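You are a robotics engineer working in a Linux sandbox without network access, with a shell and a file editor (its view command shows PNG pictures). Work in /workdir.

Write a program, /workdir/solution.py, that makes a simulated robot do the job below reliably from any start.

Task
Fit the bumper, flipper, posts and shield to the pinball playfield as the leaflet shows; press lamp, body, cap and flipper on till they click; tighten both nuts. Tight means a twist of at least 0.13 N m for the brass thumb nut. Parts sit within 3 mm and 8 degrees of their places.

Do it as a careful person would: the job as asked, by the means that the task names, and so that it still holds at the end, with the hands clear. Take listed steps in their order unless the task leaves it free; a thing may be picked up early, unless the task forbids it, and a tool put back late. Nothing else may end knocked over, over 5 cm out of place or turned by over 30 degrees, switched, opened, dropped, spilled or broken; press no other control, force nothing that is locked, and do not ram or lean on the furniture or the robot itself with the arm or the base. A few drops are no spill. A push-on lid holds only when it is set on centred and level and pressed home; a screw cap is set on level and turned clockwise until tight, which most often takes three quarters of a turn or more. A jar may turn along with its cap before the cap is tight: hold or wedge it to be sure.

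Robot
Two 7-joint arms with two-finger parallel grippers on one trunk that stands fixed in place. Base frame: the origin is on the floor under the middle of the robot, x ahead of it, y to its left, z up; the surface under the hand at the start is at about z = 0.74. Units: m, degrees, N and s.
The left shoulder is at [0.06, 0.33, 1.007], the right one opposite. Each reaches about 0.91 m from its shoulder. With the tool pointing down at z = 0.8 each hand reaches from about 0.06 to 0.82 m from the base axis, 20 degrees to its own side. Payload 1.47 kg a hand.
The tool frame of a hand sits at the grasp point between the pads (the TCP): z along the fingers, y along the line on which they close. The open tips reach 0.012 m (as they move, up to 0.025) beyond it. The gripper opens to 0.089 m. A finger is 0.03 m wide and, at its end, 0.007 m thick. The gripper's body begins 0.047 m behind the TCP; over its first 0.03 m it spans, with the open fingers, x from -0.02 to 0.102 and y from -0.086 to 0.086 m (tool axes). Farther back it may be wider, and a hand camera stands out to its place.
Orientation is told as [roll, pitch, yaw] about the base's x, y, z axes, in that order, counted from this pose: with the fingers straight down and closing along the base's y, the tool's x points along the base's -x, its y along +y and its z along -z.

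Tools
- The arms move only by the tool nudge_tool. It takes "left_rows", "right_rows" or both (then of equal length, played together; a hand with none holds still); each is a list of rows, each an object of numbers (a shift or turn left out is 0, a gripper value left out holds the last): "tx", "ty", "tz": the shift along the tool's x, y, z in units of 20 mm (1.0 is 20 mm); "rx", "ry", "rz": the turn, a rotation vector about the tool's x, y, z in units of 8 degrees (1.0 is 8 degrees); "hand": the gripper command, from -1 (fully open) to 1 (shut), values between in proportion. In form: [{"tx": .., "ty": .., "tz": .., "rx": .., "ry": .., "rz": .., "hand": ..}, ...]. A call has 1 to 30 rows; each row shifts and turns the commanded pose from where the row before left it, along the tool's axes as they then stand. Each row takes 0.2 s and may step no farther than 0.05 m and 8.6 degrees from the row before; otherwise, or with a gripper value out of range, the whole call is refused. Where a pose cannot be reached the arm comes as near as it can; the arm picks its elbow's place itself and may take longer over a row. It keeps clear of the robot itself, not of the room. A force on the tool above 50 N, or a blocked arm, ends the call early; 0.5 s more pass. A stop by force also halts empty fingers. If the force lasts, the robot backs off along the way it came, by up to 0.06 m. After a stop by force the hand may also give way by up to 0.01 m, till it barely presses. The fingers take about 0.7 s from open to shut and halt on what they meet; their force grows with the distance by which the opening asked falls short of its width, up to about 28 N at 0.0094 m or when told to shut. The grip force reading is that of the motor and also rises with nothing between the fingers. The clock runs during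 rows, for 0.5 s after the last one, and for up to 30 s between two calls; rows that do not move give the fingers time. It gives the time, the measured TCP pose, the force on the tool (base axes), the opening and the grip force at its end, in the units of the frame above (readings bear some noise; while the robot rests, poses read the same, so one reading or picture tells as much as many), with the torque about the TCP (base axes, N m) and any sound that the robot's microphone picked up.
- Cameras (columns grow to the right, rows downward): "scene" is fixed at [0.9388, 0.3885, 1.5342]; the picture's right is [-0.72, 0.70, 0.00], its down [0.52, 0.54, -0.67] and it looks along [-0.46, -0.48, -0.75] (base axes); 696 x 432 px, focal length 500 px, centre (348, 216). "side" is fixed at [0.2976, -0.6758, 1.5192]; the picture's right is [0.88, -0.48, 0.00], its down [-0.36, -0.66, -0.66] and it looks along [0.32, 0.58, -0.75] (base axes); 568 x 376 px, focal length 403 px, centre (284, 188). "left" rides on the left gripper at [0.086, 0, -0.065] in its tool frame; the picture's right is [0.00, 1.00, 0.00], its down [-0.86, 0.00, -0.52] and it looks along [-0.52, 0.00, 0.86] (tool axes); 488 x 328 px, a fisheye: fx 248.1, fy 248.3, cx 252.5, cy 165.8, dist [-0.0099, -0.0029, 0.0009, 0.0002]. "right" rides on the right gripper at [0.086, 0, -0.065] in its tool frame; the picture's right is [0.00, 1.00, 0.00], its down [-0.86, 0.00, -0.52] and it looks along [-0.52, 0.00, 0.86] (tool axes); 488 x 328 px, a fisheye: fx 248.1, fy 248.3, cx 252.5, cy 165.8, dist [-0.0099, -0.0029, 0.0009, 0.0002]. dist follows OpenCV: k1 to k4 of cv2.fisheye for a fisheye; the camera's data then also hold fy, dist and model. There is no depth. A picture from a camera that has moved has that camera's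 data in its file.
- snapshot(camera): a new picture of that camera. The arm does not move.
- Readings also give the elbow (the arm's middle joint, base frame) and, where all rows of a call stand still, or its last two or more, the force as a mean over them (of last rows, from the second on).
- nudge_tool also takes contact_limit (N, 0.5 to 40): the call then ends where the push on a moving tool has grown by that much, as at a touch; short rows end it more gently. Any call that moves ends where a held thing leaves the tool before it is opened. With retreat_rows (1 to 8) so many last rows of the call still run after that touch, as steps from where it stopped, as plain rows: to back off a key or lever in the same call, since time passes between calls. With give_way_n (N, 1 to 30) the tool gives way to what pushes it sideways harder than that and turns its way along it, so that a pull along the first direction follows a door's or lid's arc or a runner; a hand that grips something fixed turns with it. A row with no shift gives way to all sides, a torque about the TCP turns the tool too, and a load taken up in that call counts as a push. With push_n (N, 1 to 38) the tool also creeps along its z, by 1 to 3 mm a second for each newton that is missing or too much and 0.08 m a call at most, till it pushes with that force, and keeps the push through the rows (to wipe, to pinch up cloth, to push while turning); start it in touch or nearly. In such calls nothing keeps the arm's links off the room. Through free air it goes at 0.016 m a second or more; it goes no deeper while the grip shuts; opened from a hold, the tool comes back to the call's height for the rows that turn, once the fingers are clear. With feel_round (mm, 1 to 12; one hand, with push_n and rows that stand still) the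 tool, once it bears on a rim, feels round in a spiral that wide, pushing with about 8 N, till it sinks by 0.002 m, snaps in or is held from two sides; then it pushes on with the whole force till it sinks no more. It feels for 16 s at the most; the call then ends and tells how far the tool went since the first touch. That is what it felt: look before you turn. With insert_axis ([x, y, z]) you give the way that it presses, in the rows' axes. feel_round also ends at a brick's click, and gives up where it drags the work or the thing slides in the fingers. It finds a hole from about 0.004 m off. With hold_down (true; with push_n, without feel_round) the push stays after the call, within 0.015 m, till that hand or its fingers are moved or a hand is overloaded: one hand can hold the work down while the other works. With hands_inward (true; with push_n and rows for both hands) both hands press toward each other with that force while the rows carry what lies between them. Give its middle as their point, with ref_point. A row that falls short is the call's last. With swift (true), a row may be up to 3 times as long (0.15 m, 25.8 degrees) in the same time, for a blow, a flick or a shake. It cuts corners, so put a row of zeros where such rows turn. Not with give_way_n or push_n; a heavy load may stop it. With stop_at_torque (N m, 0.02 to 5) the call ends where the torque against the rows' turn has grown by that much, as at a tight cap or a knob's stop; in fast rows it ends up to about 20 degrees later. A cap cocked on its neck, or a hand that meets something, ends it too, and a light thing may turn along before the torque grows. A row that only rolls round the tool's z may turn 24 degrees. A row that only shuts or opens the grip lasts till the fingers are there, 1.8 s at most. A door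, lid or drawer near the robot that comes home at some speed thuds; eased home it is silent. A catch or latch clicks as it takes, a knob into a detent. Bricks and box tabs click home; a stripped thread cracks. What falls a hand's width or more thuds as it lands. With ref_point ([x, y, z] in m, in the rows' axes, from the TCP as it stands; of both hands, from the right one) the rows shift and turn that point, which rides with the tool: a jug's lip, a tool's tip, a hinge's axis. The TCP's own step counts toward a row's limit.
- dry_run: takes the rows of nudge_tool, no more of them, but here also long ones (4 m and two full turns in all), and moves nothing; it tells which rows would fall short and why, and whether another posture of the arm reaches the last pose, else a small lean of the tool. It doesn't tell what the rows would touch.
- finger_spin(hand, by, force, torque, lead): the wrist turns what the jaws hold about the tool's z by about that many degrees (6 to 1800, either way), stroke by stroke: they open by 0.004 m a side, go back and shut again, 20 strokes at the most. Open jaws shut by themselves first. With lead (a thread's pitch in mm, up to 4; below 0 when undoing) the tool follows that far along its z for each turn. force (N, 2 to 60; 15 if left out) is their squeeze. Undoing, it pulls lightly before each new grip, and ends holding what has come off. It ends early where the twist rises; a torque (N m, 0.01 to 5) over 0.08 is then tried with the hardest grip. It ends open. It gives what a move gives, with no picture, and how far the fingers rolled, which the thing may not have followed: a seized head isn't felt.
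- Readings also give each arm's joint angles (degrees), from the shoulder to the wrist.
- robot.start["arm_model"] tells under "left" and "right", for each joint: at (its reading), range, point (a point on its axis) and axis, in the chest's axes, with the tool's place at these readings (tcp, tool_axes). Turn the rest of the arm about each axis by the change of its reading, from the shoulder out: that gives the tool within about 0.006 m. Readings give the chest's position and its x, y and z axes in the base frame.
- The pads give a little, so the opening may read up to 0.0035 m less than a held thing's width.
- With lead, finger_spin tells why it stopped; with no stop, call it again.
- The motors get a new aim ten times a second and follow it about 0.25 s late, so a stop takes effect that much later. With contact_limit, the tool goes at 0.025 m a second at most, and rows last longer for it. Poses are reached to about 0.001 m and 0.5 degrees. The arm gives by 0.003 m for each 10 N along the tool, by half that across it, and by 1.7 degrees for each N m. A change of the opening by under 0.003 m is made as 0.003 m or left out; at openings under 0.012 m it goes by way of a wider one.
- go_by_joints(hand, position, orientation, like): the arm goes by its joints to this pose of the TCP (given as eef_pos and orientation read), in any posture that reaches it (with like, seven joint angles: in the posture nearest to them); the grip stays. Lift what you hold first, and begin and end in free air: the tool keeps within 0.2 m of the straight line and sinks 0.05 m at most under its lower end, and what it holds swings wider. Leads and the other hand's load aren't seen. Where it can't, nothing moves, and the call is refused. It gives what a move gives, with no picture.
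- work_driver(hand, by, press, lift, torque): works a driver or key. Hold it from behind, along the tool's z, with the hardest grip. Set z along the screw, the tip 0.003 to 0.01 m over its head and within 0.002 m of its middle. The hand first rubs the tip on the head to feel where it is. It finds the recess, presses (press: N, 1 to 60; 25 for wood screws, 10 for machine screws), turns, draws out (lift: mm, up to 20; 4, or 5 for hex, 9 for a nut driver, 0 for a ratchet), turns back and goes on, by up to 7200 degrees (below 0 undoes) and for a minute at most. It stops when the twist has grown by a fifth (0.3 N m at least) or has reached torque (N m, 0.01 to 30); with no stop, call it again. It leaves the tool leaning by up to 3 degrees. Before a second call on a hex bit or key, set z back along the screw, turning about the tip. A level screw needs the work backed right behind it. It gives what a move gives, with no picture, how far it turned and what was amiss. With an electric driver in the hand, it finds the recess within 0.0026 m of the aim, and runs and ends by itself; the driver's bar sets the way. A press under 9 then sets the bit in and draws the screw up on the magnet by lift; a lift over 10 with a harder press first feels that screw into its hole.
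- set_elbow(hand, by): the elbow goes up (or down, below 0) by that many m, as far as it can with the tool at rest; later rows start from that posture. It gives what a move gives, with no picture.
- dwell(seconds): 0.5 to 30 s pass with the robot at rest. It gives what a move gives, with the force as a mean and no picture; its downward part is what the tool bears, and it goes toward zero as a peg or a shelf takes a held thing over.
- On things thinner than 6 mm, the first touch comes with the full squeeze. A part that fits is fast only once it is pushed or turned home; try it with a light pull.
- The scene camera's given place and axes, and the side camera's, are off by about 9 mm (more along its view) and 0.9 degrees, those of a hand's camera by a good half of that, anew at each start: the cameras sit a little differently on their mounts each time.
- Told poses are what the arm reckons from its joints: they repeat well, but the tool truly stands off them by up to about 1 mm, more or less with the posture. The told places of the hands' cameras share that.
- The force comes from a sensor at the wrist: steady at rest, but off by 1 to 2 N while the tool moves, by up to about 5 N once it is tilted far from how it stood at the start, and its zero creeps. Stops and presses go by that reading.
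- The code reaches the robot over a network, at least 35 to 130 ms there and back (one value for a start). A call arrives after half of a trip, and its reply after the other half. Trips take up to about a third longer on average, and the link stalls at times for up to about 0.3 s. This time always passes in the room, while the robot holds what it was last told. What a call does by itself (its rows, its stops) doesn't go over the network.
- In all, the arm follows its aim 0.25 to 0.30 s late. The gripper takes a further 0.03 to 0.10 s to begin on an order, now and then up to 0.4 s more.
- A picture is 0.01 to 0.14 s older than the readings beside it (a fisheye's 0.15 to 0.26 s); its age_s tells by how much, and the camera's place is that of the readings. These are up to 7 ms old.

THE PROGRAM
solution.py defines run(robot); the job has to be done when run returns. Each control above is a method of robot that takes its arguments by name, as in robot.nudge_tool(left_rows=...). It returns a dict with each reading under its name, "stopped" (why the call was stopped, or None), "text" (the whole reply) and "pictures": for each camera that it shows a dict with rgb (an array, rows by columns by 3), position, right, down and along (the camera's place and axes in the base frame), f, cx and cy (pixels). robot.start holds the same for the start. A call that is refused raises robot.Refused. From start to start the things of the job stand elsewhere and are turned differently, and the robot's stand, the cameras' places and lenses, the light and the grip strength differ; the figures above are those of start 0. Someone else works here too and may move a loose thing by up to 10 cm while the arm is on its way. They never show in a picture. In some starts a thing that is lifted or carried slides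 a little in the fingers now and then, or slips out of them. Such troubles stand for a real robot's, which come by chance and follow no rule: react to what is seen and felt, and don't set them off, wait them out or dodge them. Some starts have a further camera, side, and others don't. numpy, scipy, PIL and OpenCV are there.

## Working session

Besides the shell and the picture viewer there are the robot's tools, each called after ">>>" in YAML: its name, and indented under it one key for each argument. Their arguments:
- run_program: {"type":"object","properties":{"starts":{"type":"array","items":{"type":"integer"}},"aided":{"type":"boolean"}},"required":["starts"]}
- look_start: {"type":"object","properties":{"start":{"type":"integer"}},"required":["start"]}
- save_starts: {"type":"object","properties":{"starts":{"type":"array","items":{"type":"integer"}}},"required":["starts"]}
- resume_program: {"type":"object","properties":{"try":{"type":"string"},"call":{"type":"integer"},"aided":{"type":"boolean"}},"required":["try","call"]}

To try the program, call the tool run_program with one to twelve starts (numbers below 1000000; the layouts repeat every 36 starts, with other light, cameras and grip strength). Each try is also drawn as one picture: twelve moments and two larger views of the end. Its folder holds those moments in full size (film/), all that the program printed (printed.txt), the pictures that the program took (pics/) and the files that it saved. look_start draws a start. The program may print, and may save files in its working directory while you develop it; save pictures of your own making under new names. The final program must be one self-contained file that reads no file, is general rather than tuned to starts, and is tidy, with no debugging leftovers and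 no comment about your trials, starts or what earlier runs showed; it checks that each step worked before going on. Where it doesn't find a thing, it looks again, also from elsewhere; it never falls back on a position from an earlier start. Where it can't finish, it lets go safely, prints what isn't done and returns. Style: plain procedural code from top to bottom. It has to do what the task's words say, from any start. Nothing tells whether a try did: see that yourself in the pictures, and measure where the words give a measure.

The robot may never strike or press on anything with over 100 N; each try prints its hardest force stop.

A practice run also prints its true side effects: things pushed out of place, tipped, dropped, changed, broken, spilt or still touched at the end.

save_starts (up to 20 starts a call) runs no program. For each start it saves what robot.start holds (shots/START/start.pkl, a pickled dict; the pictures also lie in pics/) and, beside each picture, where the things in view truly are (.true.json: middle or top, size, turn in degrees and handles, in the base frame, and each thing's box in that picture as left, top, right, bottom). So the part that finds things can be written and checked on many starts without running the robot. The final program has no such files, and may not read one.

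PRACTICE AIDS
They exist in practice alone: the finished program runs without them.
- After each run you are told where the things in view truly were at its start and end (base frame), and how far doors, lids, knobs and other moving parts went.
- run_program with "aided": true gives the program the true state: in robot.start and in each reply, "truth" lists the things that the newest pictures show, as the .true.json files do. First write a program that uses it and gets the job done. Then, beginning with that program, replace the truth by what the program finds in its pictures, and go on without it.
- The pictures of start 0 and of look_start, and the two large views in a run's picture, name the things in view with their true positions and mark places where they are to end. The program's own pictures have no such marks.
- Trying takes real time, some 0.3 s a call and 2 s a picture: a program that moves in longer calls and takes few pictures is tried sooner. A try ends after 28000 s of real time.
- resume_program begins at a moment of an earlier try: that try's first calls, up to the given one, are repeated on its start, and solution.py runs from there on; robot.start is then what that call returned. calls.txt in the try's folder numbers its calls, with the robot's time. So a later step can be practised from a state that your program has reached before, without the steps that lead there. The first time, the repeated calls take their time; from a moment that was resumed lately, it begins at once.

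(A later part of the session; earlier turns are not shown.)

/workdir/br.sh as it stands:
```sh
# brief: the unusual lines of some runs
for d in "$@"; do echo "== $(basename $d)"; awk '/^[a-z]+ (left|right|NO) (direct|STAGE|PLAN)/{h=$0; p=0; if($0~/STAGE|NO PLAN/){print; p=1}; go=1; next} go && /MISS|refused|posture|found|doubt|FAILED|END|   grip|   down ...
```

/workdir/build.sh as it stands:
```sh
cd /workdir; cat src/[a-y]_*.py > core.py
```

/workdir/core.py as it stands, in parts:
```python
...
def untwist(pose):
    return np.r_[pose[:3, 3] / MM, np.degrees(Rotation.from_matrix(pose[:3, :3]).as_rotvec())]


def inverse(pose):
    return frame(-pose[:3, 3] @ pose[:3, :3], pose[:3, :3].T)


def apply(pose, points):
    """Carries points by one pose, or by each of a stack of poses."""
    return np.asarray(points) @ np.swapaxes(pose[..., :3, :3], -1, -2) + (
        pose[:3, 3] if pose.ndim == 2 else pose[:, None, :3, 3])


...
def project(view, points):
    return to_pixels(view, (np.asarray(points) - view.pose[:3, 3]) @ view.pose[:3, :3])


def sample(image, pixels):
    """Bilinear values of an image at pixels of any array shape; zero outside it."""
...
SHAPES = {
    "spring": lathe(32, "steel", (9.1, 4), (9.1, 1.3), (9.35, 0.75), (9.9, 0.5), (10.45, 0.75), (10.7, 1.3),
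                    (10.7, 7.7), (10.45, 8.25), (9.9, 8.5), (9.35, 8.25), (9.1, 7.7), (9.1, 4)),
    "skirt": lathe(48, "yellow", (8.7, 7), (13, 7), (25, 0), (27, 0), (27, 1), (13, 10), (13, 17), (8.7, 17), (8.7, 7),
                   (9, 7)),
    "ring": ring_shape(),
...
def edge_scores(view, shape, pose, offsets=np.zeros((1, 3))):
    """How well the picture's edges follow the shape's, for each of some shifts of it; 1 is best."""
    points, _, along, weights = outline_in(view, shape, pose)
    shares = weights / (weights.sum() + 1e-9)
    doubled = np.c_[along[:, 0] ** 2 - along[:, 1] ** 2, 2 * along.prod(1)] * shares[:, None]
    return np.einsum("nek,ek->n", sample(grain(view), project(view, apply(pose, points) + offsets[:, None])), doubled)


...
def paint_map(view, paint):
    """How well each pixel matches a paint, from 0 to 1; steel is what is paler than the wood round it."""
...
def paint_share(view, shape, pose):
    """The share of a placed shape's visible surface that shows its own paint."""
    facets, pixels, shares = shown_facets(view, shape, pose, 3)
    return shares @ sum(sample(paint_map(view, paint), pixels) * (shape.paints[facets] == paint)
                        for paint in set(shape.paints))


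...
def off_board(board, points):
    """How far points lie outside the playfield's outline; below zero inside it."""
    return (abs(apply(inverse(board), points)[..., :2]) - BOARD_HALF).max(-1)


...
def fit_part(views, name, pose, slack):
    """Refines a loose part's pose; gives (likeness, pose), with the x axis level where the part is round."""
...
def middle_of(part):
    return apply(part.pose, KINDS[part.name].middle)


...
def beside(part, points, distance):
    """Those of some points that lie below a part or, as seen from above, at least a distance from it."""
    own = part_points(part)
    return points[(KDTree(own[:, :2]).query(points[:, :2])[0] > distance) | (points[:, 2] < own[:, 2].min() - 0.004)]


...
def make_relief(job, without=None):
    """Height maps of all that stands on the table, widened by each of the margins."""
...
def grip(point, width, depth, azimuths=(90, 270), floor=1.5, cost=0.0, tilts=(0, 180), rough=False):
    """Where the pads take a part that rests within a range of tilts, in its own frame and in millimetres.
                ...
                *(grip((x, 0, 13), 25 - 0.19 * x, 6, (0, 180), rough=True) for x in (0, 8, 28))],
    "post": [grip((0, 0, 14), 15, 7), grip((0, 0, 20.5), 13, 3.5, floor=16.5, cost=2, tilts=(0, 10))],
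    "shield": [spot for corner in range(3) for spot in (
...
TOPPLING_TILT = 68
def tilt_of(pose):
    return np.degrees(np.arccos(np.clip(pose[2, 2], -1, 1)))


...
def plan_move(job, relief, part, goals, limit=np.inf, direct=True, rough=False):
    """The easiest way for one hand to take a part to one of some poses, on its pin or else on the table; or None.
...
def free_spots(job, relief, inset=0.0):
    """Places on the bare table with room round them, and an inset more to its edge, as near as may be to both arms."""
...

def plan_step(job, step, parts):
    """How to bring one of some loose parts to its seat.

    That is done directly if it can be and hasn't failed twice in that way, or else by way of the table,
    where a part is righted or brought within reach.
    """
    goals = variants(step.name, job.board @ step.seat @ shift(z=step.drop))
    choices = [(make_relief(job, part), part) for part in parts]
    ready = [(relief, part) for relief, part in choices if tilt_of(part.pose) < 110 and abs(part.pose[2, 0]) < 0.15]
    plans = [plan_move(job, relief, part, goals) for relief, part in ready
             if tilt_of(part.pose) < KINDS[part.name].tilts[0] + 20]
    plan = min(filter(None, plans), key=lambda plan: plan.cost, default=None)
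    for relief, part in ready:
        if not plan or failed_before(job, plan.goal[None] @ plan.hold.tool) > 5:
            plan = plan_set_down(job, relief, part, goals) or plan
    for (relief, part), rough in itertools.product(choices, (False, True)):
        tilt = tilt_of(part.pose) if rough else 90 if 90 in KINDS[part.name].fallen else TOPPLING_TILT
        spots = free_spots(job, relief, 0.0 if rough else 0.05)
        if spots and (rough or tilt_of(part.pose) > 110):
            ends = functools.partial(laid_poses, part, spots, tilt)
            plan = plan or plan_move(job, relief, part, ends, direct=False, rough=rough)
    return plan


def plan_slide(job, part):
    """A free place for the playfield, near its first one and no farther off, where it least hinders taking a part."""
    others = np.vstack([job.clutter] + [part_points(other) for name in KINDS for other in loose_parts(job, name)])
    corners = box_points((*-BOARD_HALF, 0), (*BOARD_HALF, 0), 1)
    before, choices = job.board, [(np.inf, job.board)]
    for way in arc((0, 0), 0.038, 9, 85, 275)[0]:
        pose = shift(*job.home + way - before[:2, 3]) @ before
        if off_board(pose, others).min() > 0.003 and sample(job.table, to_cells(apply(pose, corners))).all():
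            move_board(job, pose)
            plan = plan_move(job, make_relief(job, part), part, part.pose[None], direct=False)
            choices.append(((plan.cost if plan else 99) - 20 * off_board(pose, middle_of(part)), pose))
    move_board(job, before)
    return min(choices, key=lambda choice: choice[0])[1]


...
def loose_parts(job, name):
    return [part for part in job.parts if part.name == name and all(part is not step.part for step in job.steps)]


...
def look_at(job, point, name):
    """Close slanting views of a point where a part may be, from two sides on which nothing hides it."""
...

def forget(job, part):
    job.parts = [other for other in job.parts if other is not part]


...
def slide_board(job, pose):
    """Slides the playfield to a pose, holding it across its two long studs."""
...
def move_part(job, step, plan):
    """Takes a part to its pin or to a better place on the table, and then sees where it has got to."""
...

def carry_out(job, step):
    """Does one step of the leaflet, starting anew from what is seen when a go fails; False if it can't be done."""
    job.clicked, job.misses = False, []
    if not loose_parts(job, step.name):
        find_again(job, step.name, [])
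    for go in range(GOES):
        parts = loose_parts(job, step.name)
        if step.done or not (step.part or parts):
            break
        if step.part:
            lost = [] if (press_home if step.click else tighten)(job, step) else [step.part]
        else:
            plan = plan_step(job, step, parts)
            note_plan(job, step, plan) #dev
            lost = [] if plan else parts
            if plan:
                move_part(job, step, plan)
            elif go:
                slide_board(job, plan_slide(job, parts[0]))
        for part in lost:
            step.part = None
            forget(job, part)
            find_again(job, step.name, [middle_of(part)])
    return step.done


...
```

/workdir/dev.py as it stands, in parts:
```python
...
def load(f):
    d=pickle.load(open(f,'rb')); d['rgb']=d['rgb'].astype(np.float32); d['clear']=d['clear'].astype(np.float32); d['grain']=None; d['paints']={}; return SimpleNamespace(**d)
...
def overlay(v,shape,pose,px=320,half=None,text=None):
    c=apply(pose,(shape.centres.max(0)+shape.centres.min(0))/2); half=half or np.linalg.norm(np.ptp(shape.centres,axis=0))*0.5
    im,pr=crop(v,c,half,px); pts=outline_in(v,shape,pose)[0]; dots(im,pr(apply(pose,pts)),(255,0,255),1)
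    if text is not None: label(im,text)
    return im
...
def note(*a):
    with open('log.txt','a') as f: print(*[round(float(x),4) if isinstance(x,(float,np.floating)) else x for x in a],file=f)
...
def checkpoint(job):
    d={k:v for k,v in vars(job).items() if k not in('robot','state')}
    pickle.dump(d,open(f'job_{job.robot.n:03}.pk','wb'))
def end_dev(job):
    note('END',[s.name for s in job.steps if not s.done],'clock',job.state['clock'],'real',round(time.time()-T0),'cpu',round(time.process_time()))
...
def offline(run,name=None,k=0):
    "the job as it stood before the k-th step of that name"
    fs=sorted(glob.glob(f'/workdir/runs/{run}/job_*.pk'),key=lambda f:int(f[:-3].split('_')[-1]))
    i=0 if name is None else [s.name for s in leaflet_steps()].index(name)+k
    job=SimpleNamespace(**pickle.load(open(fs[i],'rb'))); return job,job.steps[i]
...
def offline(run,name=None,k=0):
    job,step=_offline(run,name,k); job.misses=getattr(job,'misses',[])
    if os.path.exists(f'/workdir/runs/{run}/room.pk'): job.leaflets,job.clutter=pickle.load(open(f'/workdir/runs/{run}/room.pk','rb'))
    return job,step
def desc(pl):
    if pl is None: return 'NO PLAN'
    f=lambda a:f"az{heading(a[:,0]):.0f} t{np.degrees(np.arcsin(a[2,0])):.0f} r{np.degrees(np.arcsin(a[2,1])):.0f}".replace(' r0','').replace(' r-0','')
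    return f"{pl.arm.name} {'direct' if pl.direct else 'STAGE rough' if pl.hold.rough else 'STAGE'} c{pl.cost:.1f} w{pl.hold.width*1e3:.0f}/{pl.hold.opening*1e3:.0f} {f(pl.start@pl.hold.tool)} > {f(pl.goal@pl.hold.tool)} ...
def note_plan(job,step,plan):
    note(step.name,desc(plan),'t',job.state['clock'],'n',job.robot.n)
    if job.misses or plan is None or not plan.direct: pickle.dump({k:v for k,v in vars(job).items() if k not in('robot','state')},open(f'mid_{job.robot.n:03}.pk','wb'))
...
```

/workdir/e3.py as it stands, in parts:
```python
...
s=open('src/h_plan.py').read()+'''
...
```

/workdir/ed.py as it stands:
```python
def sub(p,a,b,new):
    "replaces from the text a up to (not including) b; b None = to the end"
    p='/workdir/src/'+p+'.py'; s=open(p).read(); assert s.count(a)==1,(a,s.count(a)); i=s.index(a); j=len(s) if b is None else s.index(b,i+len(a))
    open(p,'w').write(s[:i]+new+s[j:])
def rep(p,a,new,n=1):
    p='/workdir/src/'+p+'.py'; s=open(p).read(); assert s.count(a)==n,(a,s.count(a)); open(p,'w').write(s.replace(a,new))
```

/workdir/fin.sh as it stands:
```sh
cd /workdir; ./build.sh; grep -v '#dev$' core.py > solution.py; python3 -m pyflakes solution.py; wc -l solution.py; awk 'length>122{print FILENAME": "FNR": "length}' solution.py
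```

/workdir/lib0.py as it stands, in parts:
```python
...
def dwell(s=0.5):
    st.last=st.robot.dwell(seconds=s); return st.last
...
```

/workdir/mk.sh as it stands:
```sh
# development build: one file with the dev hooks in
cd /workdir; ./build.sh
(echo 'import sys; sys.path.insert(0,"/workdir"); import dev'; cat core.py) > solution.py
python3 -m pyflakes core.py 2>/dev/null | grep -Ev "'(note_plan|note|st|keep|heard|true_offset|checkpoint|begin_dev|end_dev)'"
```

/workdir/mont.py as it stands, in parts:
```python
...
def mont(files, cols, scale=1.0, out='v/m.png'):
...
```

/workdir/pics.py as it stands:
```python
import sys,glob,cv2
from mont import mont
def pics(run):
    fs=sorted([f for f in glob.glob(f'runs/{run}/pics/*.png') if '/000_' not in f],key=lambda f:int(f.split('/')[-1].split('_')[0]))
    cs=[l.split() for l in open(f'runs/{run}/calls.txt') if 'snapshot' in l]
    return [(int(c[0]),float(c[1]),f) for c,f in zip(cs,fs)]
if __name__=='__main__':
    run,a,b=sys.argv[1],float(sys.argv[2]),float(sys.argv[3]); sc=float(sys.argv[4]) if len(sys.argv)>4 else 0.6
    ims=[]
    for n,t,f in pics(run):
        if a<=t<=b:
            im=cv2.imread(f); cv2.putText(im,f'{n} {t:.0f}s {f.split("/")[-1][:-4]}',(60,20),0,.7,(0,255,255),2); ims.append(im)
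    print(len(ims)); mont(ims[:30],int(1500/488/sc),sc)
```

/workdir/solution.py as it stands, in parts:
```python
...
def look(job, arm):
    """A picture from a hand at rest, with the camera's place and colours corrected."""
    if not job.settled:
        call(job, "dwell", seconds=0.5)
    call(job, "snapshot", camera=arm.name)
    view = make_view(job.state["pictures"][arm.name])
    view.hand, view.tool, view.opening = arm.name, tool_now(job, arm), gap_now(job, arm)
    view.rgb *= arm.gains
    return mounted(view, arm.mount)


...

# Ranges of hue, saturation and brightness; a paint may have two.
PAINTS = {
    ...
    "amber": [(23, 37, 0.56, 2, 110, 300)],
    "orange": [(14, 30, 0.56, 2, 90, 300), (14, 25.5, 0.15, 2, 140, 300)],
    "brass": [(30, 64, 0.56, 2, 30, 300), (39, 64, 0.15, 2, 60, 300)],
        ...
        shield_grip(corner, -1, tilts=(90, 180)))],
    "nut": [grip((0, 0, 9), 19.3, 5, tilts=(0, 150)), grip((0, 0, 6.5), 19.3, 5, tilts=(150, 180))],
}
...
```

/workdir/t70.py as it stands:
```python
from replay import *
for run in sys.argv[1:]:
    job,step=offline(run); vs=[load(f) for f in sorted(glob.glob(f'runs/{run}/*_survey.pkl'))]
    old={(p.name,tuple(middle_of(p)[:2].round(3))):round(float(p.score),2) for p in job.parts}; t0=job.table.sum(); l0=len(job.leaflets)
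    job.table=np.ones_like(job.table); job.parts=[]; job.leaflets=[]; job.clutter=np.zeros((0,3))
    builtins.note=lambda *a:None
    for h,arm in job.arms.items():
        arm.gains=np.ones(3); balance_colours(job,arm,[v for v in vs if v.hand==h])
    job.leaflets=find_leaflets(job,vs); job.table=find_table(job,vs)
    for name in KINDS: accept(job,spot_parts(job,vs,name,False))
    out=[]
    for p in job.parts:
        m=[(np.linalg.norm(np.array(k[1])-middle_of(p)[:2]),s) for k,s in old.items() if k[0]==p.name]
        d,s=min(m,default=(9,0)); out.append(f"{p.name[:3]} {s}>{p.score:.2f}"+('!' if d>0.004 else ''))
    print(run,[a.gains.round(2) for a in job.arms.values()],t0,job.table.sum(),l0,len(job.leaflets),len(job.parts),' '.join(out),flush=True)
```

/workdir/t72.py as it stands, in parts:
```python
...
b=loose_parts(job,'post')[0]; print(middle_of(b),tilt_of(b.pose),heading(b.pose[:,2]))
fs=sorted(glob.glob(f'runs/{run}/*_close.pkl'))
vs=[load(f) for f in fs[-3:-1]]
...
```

View /workdir/v/m.png

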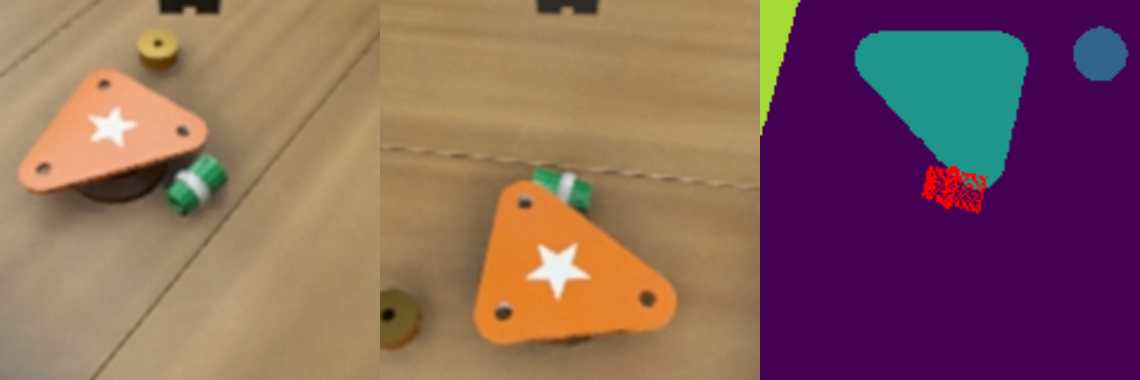

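```bash
cd /workdir && cat > e2.py <<'EOF'
from ed import *
rep('h_plan','''    "post": [grip((0, 0, 14), 15, 7), grip((0, 0, 20.5), 13, 3.5, floor=16.5, cost=2, tilts=(0, 10))],''',
'''    "post": [grip((0, 0, 14), 15, 7), grip((0, 0, 20.5), 13, 3.5, floor=16.5, cost=2, tilts=(0, 10)),
             grip((0, 0, 12), 24, 5, (0, 180), tilts=(60, 120), rough=True)],''')
sub('h_plan','''    for (relief, part), rough in itertools.product(choices, (False, True)):''','''def plan_slide''','''    for (relief, part), rough in itertools.product(choices, (False, True)):
        if rough or tilt_of(part.pose) > 110:
            plan = plan or plan_fetch(job, relief, part, rough)
    return plan


''')
rep('h_plan','''def plan_step(job, step, parts):''','''def plan_fetch(job, relief, part, rough):
    """The easiest way to bring a part into the open, roughly held and as it lies or else tipped over; or None."""
    tilt = tilt_of(part.pose) if rough else 90 if 90 in KINDS[part.name].fallen else TOPPLING_TILT
    spots = free_spots(job, relief, 0.0 if rough else 0.05)
    ends = functools.partial(laid_poses, part, spots, tilt)
    return plan_move(job, relief, part, ends, direct=False, rough=rough) if spots else None


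def plan_step(job, step, parts):''')
rep('h_plan','''def plan_slide(job, part):''','''def plan_clearing(job, step, part):
    """How to take away a loose neighbour without which a part could be got at, or None."""
    for other in (other for name in KINDS for other in loose_parts(job, name)):
        if 0 < np.linalg.norm(middle_of(other) - middle_of(part)) < 0.1:
            without = SimpleNamespace(**{**vars(job), "parts": [known for known in job.parts if known is not other]})
            plan = plan_step(without, step, [part]) and plan_fetch(job, make_relief(job, other), other, True)
            if plan:
                return plan
    return None


def plan_slide(job, part):''')
rep('i_look','''def forget(job, part):''','''def discount_shadows(job, part):
    """Takes off the map what was held for clutter round a part but shows as bare wood from close by."""
    for view in look_at(job, middle_of(part), part.name):
        bare = sample(paint_map(view, "wood") * view.clear, project(view, job.clutter)) > 0.9
        job.clutter = np.vstack([job.clutter[~bare], beside(part, job.clutter[bare], 0.04)])


def forget(job, part):''')
rep('k_run','''def carry_out(job, step):''','''def make_room(job, step, part):
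    """Clears the way to a part that no hand can get at; as a last resort, the fingers may brush what is beside it."""
    discount_shadows(job, part)
    if plan_step(job, step, [part]):
        return
    plan = plan_clearing(job, step, part)
    if plan:
        note("   clearing", plan.part.name); note_plan(job, step, plan) #dev
        move_part(job, next(later for later in job.steps[::-1] if later.name == plan.part.name), plan)
        return
    if off_board(job.board, middle_of(part)) < 0.1:
        slide_board(job, plan_slide(job, part))
    if not plan_step(job, step, [part]):
        job.clutter = beside(part, job.clutter, 0.02)


def carry_out(job, step):''')
rep('k_run','''                slide_board(job, plan_slide(job, parts[0]))''','''                make_room(job, step, parts[0])''')
EOF
python3 e2.py; sh mk.sh
cat > t73.py <<'EOF'
from replay import *
import core
run='026_start169'
job=SimpleNamespace(**pickle.load(open(f'runs/{run}/mid_455.pk','rb'))); step=next(s for s in job.steps if not s.done)
b=loose_parts(job,'post')[0]
t=time.time(); print(desc(plan_step(job,step,[b])),time.time()-t)
t=time.time(); p=plan_clearing(job,step,b); print(desc(p),p.part.name,p.goal[:3,3],time.time()-t)
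run='026_start140'
job,step=offline(run,'body'); b=loose_parts(job,'body')[0]
core.look_at=lambda *a:[load(f'runs/{run}/0{n}__close.pkl') for n in (36,37)]
n=len(job.clutter); discount_shadows(job,b); print(n,len(job.clutter),len(beside(b,job.clutter,0.03)),desc(plan_step(job,step,[b])))
for k in SHAPES: print(k,SHAPES[k].points.min(0),SHAPES[k].points.max(0))
EOF
python3 t73.py
```

```text
NO PLAN 3.195124387741089
right STAGE rough c3.0 w68/82 az-13 t-0 > az47 t-0 tilt 0>0 shield [ 0.502 -0.002  0.746] 6.442697048187256
1769 1579 1572 left direct c6.5 w48/55 az15 t51 > az-98 t51 tilt 0>0
spring [-0.011 -0.011  0.001] [0.011 0.011 0.009]
skirt [-0.027 -0.027  0.   ] [0.027 0.027 0.017]
ring [-0.037 -0.028  0.   ] [0.037 0.028 0.044]
lamp [-0.006 -0.006  0.   ] [0.006 0.006 0.026]
body [-0.024 -0.024  0.   ] [0.024 0.024 0.031]
cap [-0.028 -0.028  0.   ] [0.028 0.028 0.02 ]
flipper [-0.012 -0.012 -0.   ] [0.065 0.012 0.022]
post [-0.009 -0.009  0.   ] [0.009 0.009 0.024]
shield [-0.041 -0.038  0.   ] [0.029 0.026 0.003]
nut [-0.01 -0.01  0.  ] [0.01  0.01  0.013]
```

```bash
cd /workdir && cat > e3.py <<'EOF'
from ed import *
rep('h_plan','''grip((0, 0, 6.5), 19.3, 5, tilts=(150, 180))],''','''grip((0, 0, 6.5), 19.3, 5, tilts=(150, 180)),
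            grip((0, 0, 6.5), 13, 6, (0, 180), tilts=(60, 120), rough=True)],''')
EOF
python3 e3.py; sh mk.sh; cat >> solution.py <<'EOF'
def run(robot):
    import pickle,builtins
    job=SimpleNamespace(**pickle.load(open('/workdir/runs/026_start169/mid_455.pk','rb')))
    job.robot=dev.Tap(robot); job.robot.n=455; job.state=job.robot.dwell(seconds=0.5); builtins.JOB=job
    for arm in job.arms.values(): arm.gains=np.ones(3)
    for step in job.steps:
        if not step.done and step.name!='nut':
            checkpoint(job)
            if not carry_out(job,step): break
    end_dev(job)
EOF
grep -n "^45[3-7]" runs/026_start169/calls.txt | cut -c1-150
```

```text
453:453 661.9 s dwell
454:454 661.9 s snapshot
455:455 663.1 s nudge_tool
456:456 671.3 s go_by_joints
457:457 672.6 s nudge_tool
```

>>> resume_program:
  try: "026_start169"
  call: 455
  aided: true

```text
start 169: the program ran to its end; ended at 1280 s after 307 calls; force stops 0; side effects: none; picture: runs/027_start169/film.png
truly, at the start (base frame, m): pinball playfield piece middle [0.672, -0.131, 0.775], turned 75.0 degrees; skirt spring middle [0.536, -0.042, 0.744], turned 141.0 degrees; yellow bumper skirt middle [0.57, 0.211, 0.748], turned 47.0 degrees; kicker ring middle [0.776, 0.222, 0.762], turned -81.0 degrees; green star post middle [0.488, -0.215, 0.752], turned -52.0 degrees; green star post middle [0.685, -0.328, 0.752], turned 141.0 degrees; green star post middle [0.609, -0.466, 0.752], turned 19.0 degrees; orange slingshot shield middle [0.595, -0.321, 0.759], turned -95.0 degrees; orange bumper lamp middle [0.537, 0.134, 0.746], turned 115.0 degrees; white bumper body middle [0.652, 0.099, 0.755], turned 180.0 degrees; red bumper cap middle [0.524, 0.072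, 0.75], turned -105.0 degrees; flipper bat middle [0.488, -0.418, 0.751], turned -80.0 degrees; brass thumb nut middle [0.71, -0.467, 0.746], turned 42.0 degrees; brass thumb nut middle [0.617, -0.39, 0.746], turned 67.0 degrees; round oak rest middle [0.6, -0.328, 0.749], turned -95.0 degrees; drilled oak block middle [0.799, 0.162, 0.749], turned -101.0 degrees
truly, at the end (base frame, m): pinball playfield piece middle [0.672, -0.131, 0.775], turned 75.0 degrees; skirt spring middle [0.633, -0.195, 0.778], turned 127.0 degrees; yellow bumper skirt middle [0.634, -0.195, 0.785], turned 1.0 degrees; kicker ring middle [0.634, -0.195, 0.782], turned -106.0 degrees; green star post middle [0.641, -0.01, 0.786], turned 115.0 degrees; green star post middle [0.682, -0.028, 0.786], turned -174.0 degrees; green star post middle [0.632, -0.06, 0.786], turned 63.0 degrees; orange slingshot shield middle [0.655, -0.04, 0.799], turned 74.0 degrees; orange bumper lamp middle [0.633, -0.195, 0.812], turned 136.0 degrees; white bumper body middle [0.633, -0.195, 0.811], turned 144.0 degrees; red bumper cap middle [0.633, -0.195, 0.83], turned -135.0 degrees; flipper bat middle [0.734, -0.08, 0.787], turned 75.0 degrees; brass thumb nut middle [0.71, -0.467, 0.746], turned 42.0 degrees; brass thumb nut middle [0.617, -0.39, 0.746], turned 67.0 degrees; drilled oak block middle [0.799, 0.162, 0.749], turned -101.0 degrees; pinball leaflet middle [0.956, -0.134, 0.873], turned -97.0 degrees
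```

```bash
cd /workdir && N=40 sh br.sh runs/027_start169; grep -n "clearing" -A12 runs/027_start169/log.txt | cut -c1-170 | head -20; grep -n "^shield" -A12 runs/027_start169/log.txt | cut -c1-170; grep -B3 -A2 "MISS False 0.0619" runs/026_start169/log.txt | cut -c1-150
```

```text
== 027_start169
post NO PLAN t 664.1 n 456
 found post 0.5 [0.56 -0.326 0.748] 90 true [-0.6 -1.5 -0.3] tilt 94
post NO PLAN t 682.4 n 470
post right STAGE rough c3.0 w68/82 az-13 t-0 > az47 t-0 tilt 0>0 t 702.8 n 484
 doubt shield 0.45 [0.501 -0.002 0.743] 0
 doubt shield 0.26 [0.507 0.005 0.754] 160
 doubt shield 0.38 [0.501 -0.002 0.743] 0
 doubt shield 0.19 [0.507 0.001 0.758] 180
 doubt shield 0.66 [0.501 -0.002 0.743] 0
 doubt shield 0.26 [0.499 0.008 0.758] 180
 doubt shield 0.37 [0.501 -0.002 0.743] 0
 doubt shield 0.18 [0.507 0.001 0.758] 180
 doubt shield 0.44 [0.501 -0.002 0.743] 0
 doubt shield 0.25 [0.507 0.002 0.758] 180
 doubt shield 0.44 [0.501 -0.002 0.743] 0
 doubt shield 0.25 [0.507 0.002 0.758] 180
 found shield 0.45 [0.501 -0.002 0.743] 0 true [0.4 0.1 -0.5] tilt 0
 found post 0.59 [0.561 -0.326 0.748] 90 true [0.4 -1.4 -0.3] tilt 94
post right STAGE rough c2.0 w24/38 az-1 t-0 > az29 t-0 tilt 90>90 t 1008.0 n 581
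 found post 0.69 [0.515 0.097 0.748] 90 true [-0.7 -1.4 0.1] tilt 94
post left STAGE c7.4 w15/29 az-73 t64 > az-15 t-26 tilt 90>0 t 1057.0 n 612
 !! 626 ['stopped in row 4 (left hand): the held thing left the tool
 MISS False 0.0
 found post 0.65 [0.517 0.091 0.748] 90 true [0.4 -1.3 0.2] tilt 94
post left STAGE c8.4 w15/29 az98 t-36 > az90 t54 tilt 90>0 t 1103.2 n 642
 found post 0.66 [0.516 0.074 0.748] 90 true [-0.9 -1.4 -0.4] tilt 94
post left STAGE c5.4 w15/29 az92 t64 > az-15 t-26 tilt 90>0 t 1155.2 n 675
 found post 0.71 [0.516 0.096 0.755] 0 true [0.1 -0.5 0.2] tilt 0
END ['nut', 'nut'] clock 1280.5 real 1152 cpu 321
4:   clearing shield
5-post right STAGE rough c3.0 w68/82 az-13 t-0 > az47 t-0 tilt 0>0 t 702.8 n 484
6-   resight 0.78 [ 1.2  2.2  0.1 -0.   0.   6.4]
7-   set down [ 79.  198.  -29.2] F [-0.2 -0.3 -0.5] op 0.0685 []
8-   doubt shield 0.45 [ 0.501 -0.002  0.743] 0
9-   doubt shield 0.26 [0.507 0.005 0.754] 160
10-   doubt shield 0.38 [ 0.501 -0.002  0.743] 0
11-   doubt shield 0.19 [0.507 0.001 0.758] 180
12-   doubt shield 0.66 [ 0.501 -0.002  0.743] 0
13-   doubt shield 0.26 [0.499 0.008 0.758] 180
14-   doubt shield 0.37 [ 0.501 -0.002  0.743] 0
15-   doubt shield 0.18 [0.507 0.001 0.758] 180
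16-   doubt shield 0.44 [ 0.501 -0.002  0.743] 0
48:shield left direct c2.6 w56/70 az-78 t0 > az32 t-0 tilt 0>0 t 1242.1 n 732
49-   resight 0.8 [ 1.1  0.6  0.  -0.   0.   0.1]
50-   board 173 0.8 [ 0.1 -1.2  0.1 -0.   0.1  0.1]
51-   inhand 0.7 [-1.4  0.3  0.3 -0.2  0.1  1. ] true [-1.7  0.6 -0.2] tilt 0
52-   touch [89.3 45.7 33. ] F [-0.3  0.3  0.5] op 0.0561 ['touch']
53-   shove [89.7 47.2 26.2] F [ 1.3 -1.5  1.1] op 0.0561 []
54-   touch [89.3 47.  23.5] F [-0.4  0.5  3.4] op 0.0561 []
55-   inhand 0.7 [ 0.6  0.2  0.1 -0.3 -0.   0.1] true [ 0.1  0.  -0.7] tilt 0
56-   board 218 0.85 [ 0.2 -0.2  0.1 -0.   0.1  0.1]
57-   seated 0.75 true [-0.2  1.  -1.4] tilt 0
58-END ['nut', 'nut'] clock 1280.5 real 1152 cpu 321
   eased [-72.   20.2  51.1] F [ 0.  -0.2 -0.2] op 0.0 []
body right direct c1.7 w48/62 az30 t10 > az14 t10 tilt 0>0 t 356.7 n 235
   resight 0.01 [-6.9 -3.8  0.  -0.  -0.   0. ]
   MISS False 0.0619
   found body 0.8 [0.597 0.151 0.764] 0 true [-0.3  0.5 -0.4] tilt 0
body right direct c1.7 w48/62 az45 t10 > az14 t10 tilt 0>0 t 383.1 n 252
```

```bash
cd /workdir && ls runs/027_start169 | head -22 | tr '\n' ' '; cat > t74.py <<'EOF'
from replay import *
run='027_start169'
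job=SimpleNamespace(**pickle.load(open(f'runs/{run}/mid_581.pk','rb'))); sh=loose_parts(job,'shield')[0]
fs=sorted(glob.glob(f'runs/{run}/*_close.pkl')); ims=[]
for f in fs[4:8]:
    v=load(f); S=SHAPES['shield']; s,p=fit_part([v],'shield',sh.pose,(4,4,.1,.1,.1,10))
    print(f,edge_scores(v,S,sh.pose)[0],paint_share(v,S,sh.pose),s,untwist(inverse(sh.pose)@p).round(1))
    px=project(v,apply(sh.pose,(0.012,0.01,0.003))); print(cv2.cvtColor(sample(v.rgb,px[None])[None],cv2.COLOR_RGB2HSV))
    ims.append(overlay(v,S,sh.pose,280))
mont(ims,4)
EOF
python3 t74.py
```

```text
068__close.pkl 069__peer.pkl 070__close.pkl 071__peer.pkl 072__close.pkl 073__peer.pkl 074__close.pkl 075__peer.pkl 076_shield_pre.pkl 077__close.pkl 078__close.pkl 079__close.pkl 080__close.pkl 081__again.pkl 082__again.pkl 083__again.pkl 084__again.pkl 085__again.pkl 086__again.pkl 087__again.pkl 088__again.pkl 089__close.pkl runs/027_start169/077__close.pkl 0.8204436776399248 0.8564271970952014 0.7262927603872242 [-0.   0.1  0.  -0.   0.  -0.1]
[[[ 28.928   0.852 229.096]]]
runs/027_start169/078__close.pkl 0.6897422461210201 0.06858345331580372 0.17617073740915312 [ 0.1 -0.1  0.  -0.  -0.  -0. ]
[[[ 35.401   0.32  254.625]]]
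runs/027_start169/079__close.pkl 0.8055088488381865 0.6539039652771769 0.5816431136047823 [ 0.  -0.   0.  -0.   0.  -0.2]
[[[ 30.071   0.776 254.485]]]
runs/027_start169/080__close.pkl 0.6988465375426565 0.0708740607540426 0.1834976331873773 [ 0.3  0.  -0.  -0.   0.  -0. ]
[[[ 31.033   0.361 250.   ]]]
```

View /workdir/v/m.png

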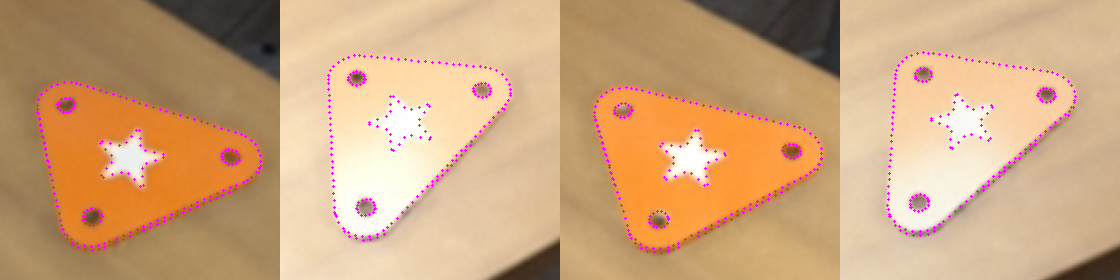

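```bash
cd /workdir && cat > e4.py <<'EOF'
from ed import *
rep('f_find','''"orange": [(14, 30, 0.56, 2, 90, 300), (14, 25.5, 0.15, 2, 140, 300)],''','''"orange": [(14, 32, 0.56, 2, 90, 300), (14, 25.5, 0.15, 2, 140, 300), (14, 45, 0.2, 2, 238, 300)],''')
rep('f_find','a paint may have two.','a paint may have several.')
rep('b_arm',"""    view.rgb *= arm.gains
""","""    view.rgb = np.float32(view.rgb * arm.gains).clip(0, 255)
""")
rep('i_look',"""        view.rgb *= arm.gains
""","""        view.rgb = np.float32(view.rgb * arm.gains).clip(0, 255)
""")
EOF
python3 e4.py; sh mk.sh; python3 t74.py | grep pkl; for r in 184 140 169 104 121 146 151 158 163 172 175 178; do echo 026_start$r; done | xargs -P 2 -n 1 python3 t70.py | cut -d']' -f4- | cut -c1-200; sh fin.sh; grep -nE "\b(note|st|keep|JOB|dev)\b" solution.py
```

```text
runs/027_start169/077__close.pkl 0.8204436776399248 0.9094460505377824 0.7610495551510487 [-0.   0.1  0.  -0.   0.  -0.1]
runs/027_start169/078__close.pkl 0.6897422461210201 0.5508287030478135 0.4430628115189079 [ 0.1 -0.1  0.  -0.  -0.  -0. ]
runs/027_start169/079__close.pkl 0.8055088488381865 0.9314318046166071 0.7603798786616875 [ 0.  -0.   0.  -0.   0.  -0.2]
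runs/027_start169/080__close.pkl 0.6988465375426565 0.6006851438750087 0.48976266089510667 [ 0.3  0.  -0.  -0.   0.  -0. ]
 67619 67675 2 2 13 cap 0.87>0.87 ski 0.81>0.81 shi 0.71>0.72 bod 0.47>0.46 fli 0.8>0.79 pos 0.53>0.51 pos 0.47>0.48 pos 0.44>0.43 nut 0.79>0.79 nut 0.7>0.70 lam 0.43>0.45 rin 0.56>0.60 spr 0.47>0.47
 26690 71974 0 2 13 cap 0>0.83! ski 0>0.85! shi 0.52>0.71 bod 0.65>0.78 fli 0.74>0.79 pos 0.52>0.54 pos 0.51>0.52 pos 0.49>0.51 nut 0.77>0.76 nut 0.72>0.70 lam 0>0.43! rin 0.27>0.34! spr 0.38>0.48
 63736 63771 2 2 13 cap 0.84>0.84 ski 0.79>0.79 shi 0.72>0.73 bod 0.76>0.74 fli 0.73>0.72 pos 0.62>0.62 pos 0.49>0.47 pos 0.46>0.44 nut 0.72>0.72 nut 0.68>0.68 lam 0.4>0.41 rin 0.73>0.60 spr 0.52>0.51
 67898 67879 2 2 13 cap 0.87>0.87 ski 0.82>0.82 shi 0.74>0.72 bod 0.53>0.54 fli 0.75>0.75 pos 0.46>0.46 pos 0.38>0.38 pos 0.32>0.33 nut 0.77>0.77 nut 0.67>0.68 lam 0.44>0.44 rin 0.56>0.49 spr 0.46>0.4
 64510 64507 2 2 13 cap 0.81>0.81 ski 0.83>0.84 shi 0.73>0.72 bod 0.65>0.68 fli 0.77>0.78 pos 0.7>0.70 pos 0.47>0.49 pos 0.45>0.46 nut 0.7>0.70 nut 0.59>0.62 lam 0.38>0.38 rin 0.56>0.48 spr 0.34>0.34
 65166 65145 2 2 13 cap 0.83>0.83 ski 0.86>0.86 shi 0.71>0.72 bod 0.81>0.81 fli 0.78>0.78 pos 0.69>0.69 pos 0.52>0.51 pos 0.49>0.49 nut 0.76>0.76 nut 0.66>0.66 lam 0.38>0.39 rin 0.5>0.40 spr 0.38>0.38
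 62720 62793 2 2 13 cap 0.8>0.81 ski 0.78>0.78 shi 0.71>0.74 bod 0.69>0.67 fli 0.79>0.78 pos 0.68>0.67 pos 0.53>0.53 pos 0.51>0.50 nut 0.72>0.70 nut 0.72>0.66 lam 0.37>0.38 rin 0.55>0.37 spr 0.49>0.48
 72110 72136 2 2 13 cap 0.84>0.84 ski 0.76>0.76 shi 0.66>0.67 bod 0.81>0.81 fli 0.82>0.81 pos 0.55>0.55 pos 0.54>0.53 pos 0.38>0.38 nut 0.71>0.71 nut 0.65>0.65 lam 0.43>0.43 rin 0.56>0.43 spr 0.59>0.5
 70964 71168 2 2 13 cap 0.78>0.79 ski 0.84>0.84 shi 0.7>0.75 bod 0.71>0.67 fli 0.68>0.67 pos 0.66>0.66 pos 0.64>0.63 pos 0.54>0.52 nut 0.7>0.67 nut 0.64>0.61 lam 0.32>0.34 rin 0.47>0.40 spr 0.45>0.44
 65803 65801 2 2 13 cap 0.84>0.84 ski 0.8>0.80 shi 0.74>0.73 bod 0.77>0.78 fli 0.82>0.83 pos 0.56>0.57 pos 0.48>0.49 pos 0.45>0.47 nut 0.72>0.72 nut 0.57>0.58 lam 0.43>0.43 rin 0.44>0.38 spr 0.43>0.43
 70105 70087 3 3 13 cap 0.72>0.73 ski 0.78>0.78 shi 0.67>0.69 bod 0.75>0.75 fli 0.73>0.74 pos 0.74>0.73 pos 0.62>0.63 pos 0.56>0.55 nut 0.73>0.72 nut 0.71>0.70 lam 0.48>0.47 rin 0.43>0.39 spr 0.53>0.5
 71128 71150 2 2 13 cap 0.86>0.86 ski 0.68>0.67 shi 0.68>0.69 bod 0.68>0.64 fli 0.74>0.73 pos 0.65>0.65 pos 0.54>0.54 pos 0.5>0.50 nut 0.67>0.69 nut 0.67>0.67 lam 0.4>0.42 rin 0.41>0.36 spr 0.38>0.36
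2165 solution.py
449:        keep = (abs(points) < (130, 80)).all(1) & ~((points[:, 0] < -20) & (abs(points[:, 1] + 60) < 12))
451:            keep &= np.linalg.norm(points - centre, axis=1) > radius
452:        groups.append(((points[keep], np.tile(along[:, 1] * (-1) ** ray, (keep.sum(), 1))), (0.2, 1, 1), "ray"))
1217:    """Whether joint moves through these postures keep at least as clear as their ends are."""
python3.13: No module named pyflakes
```

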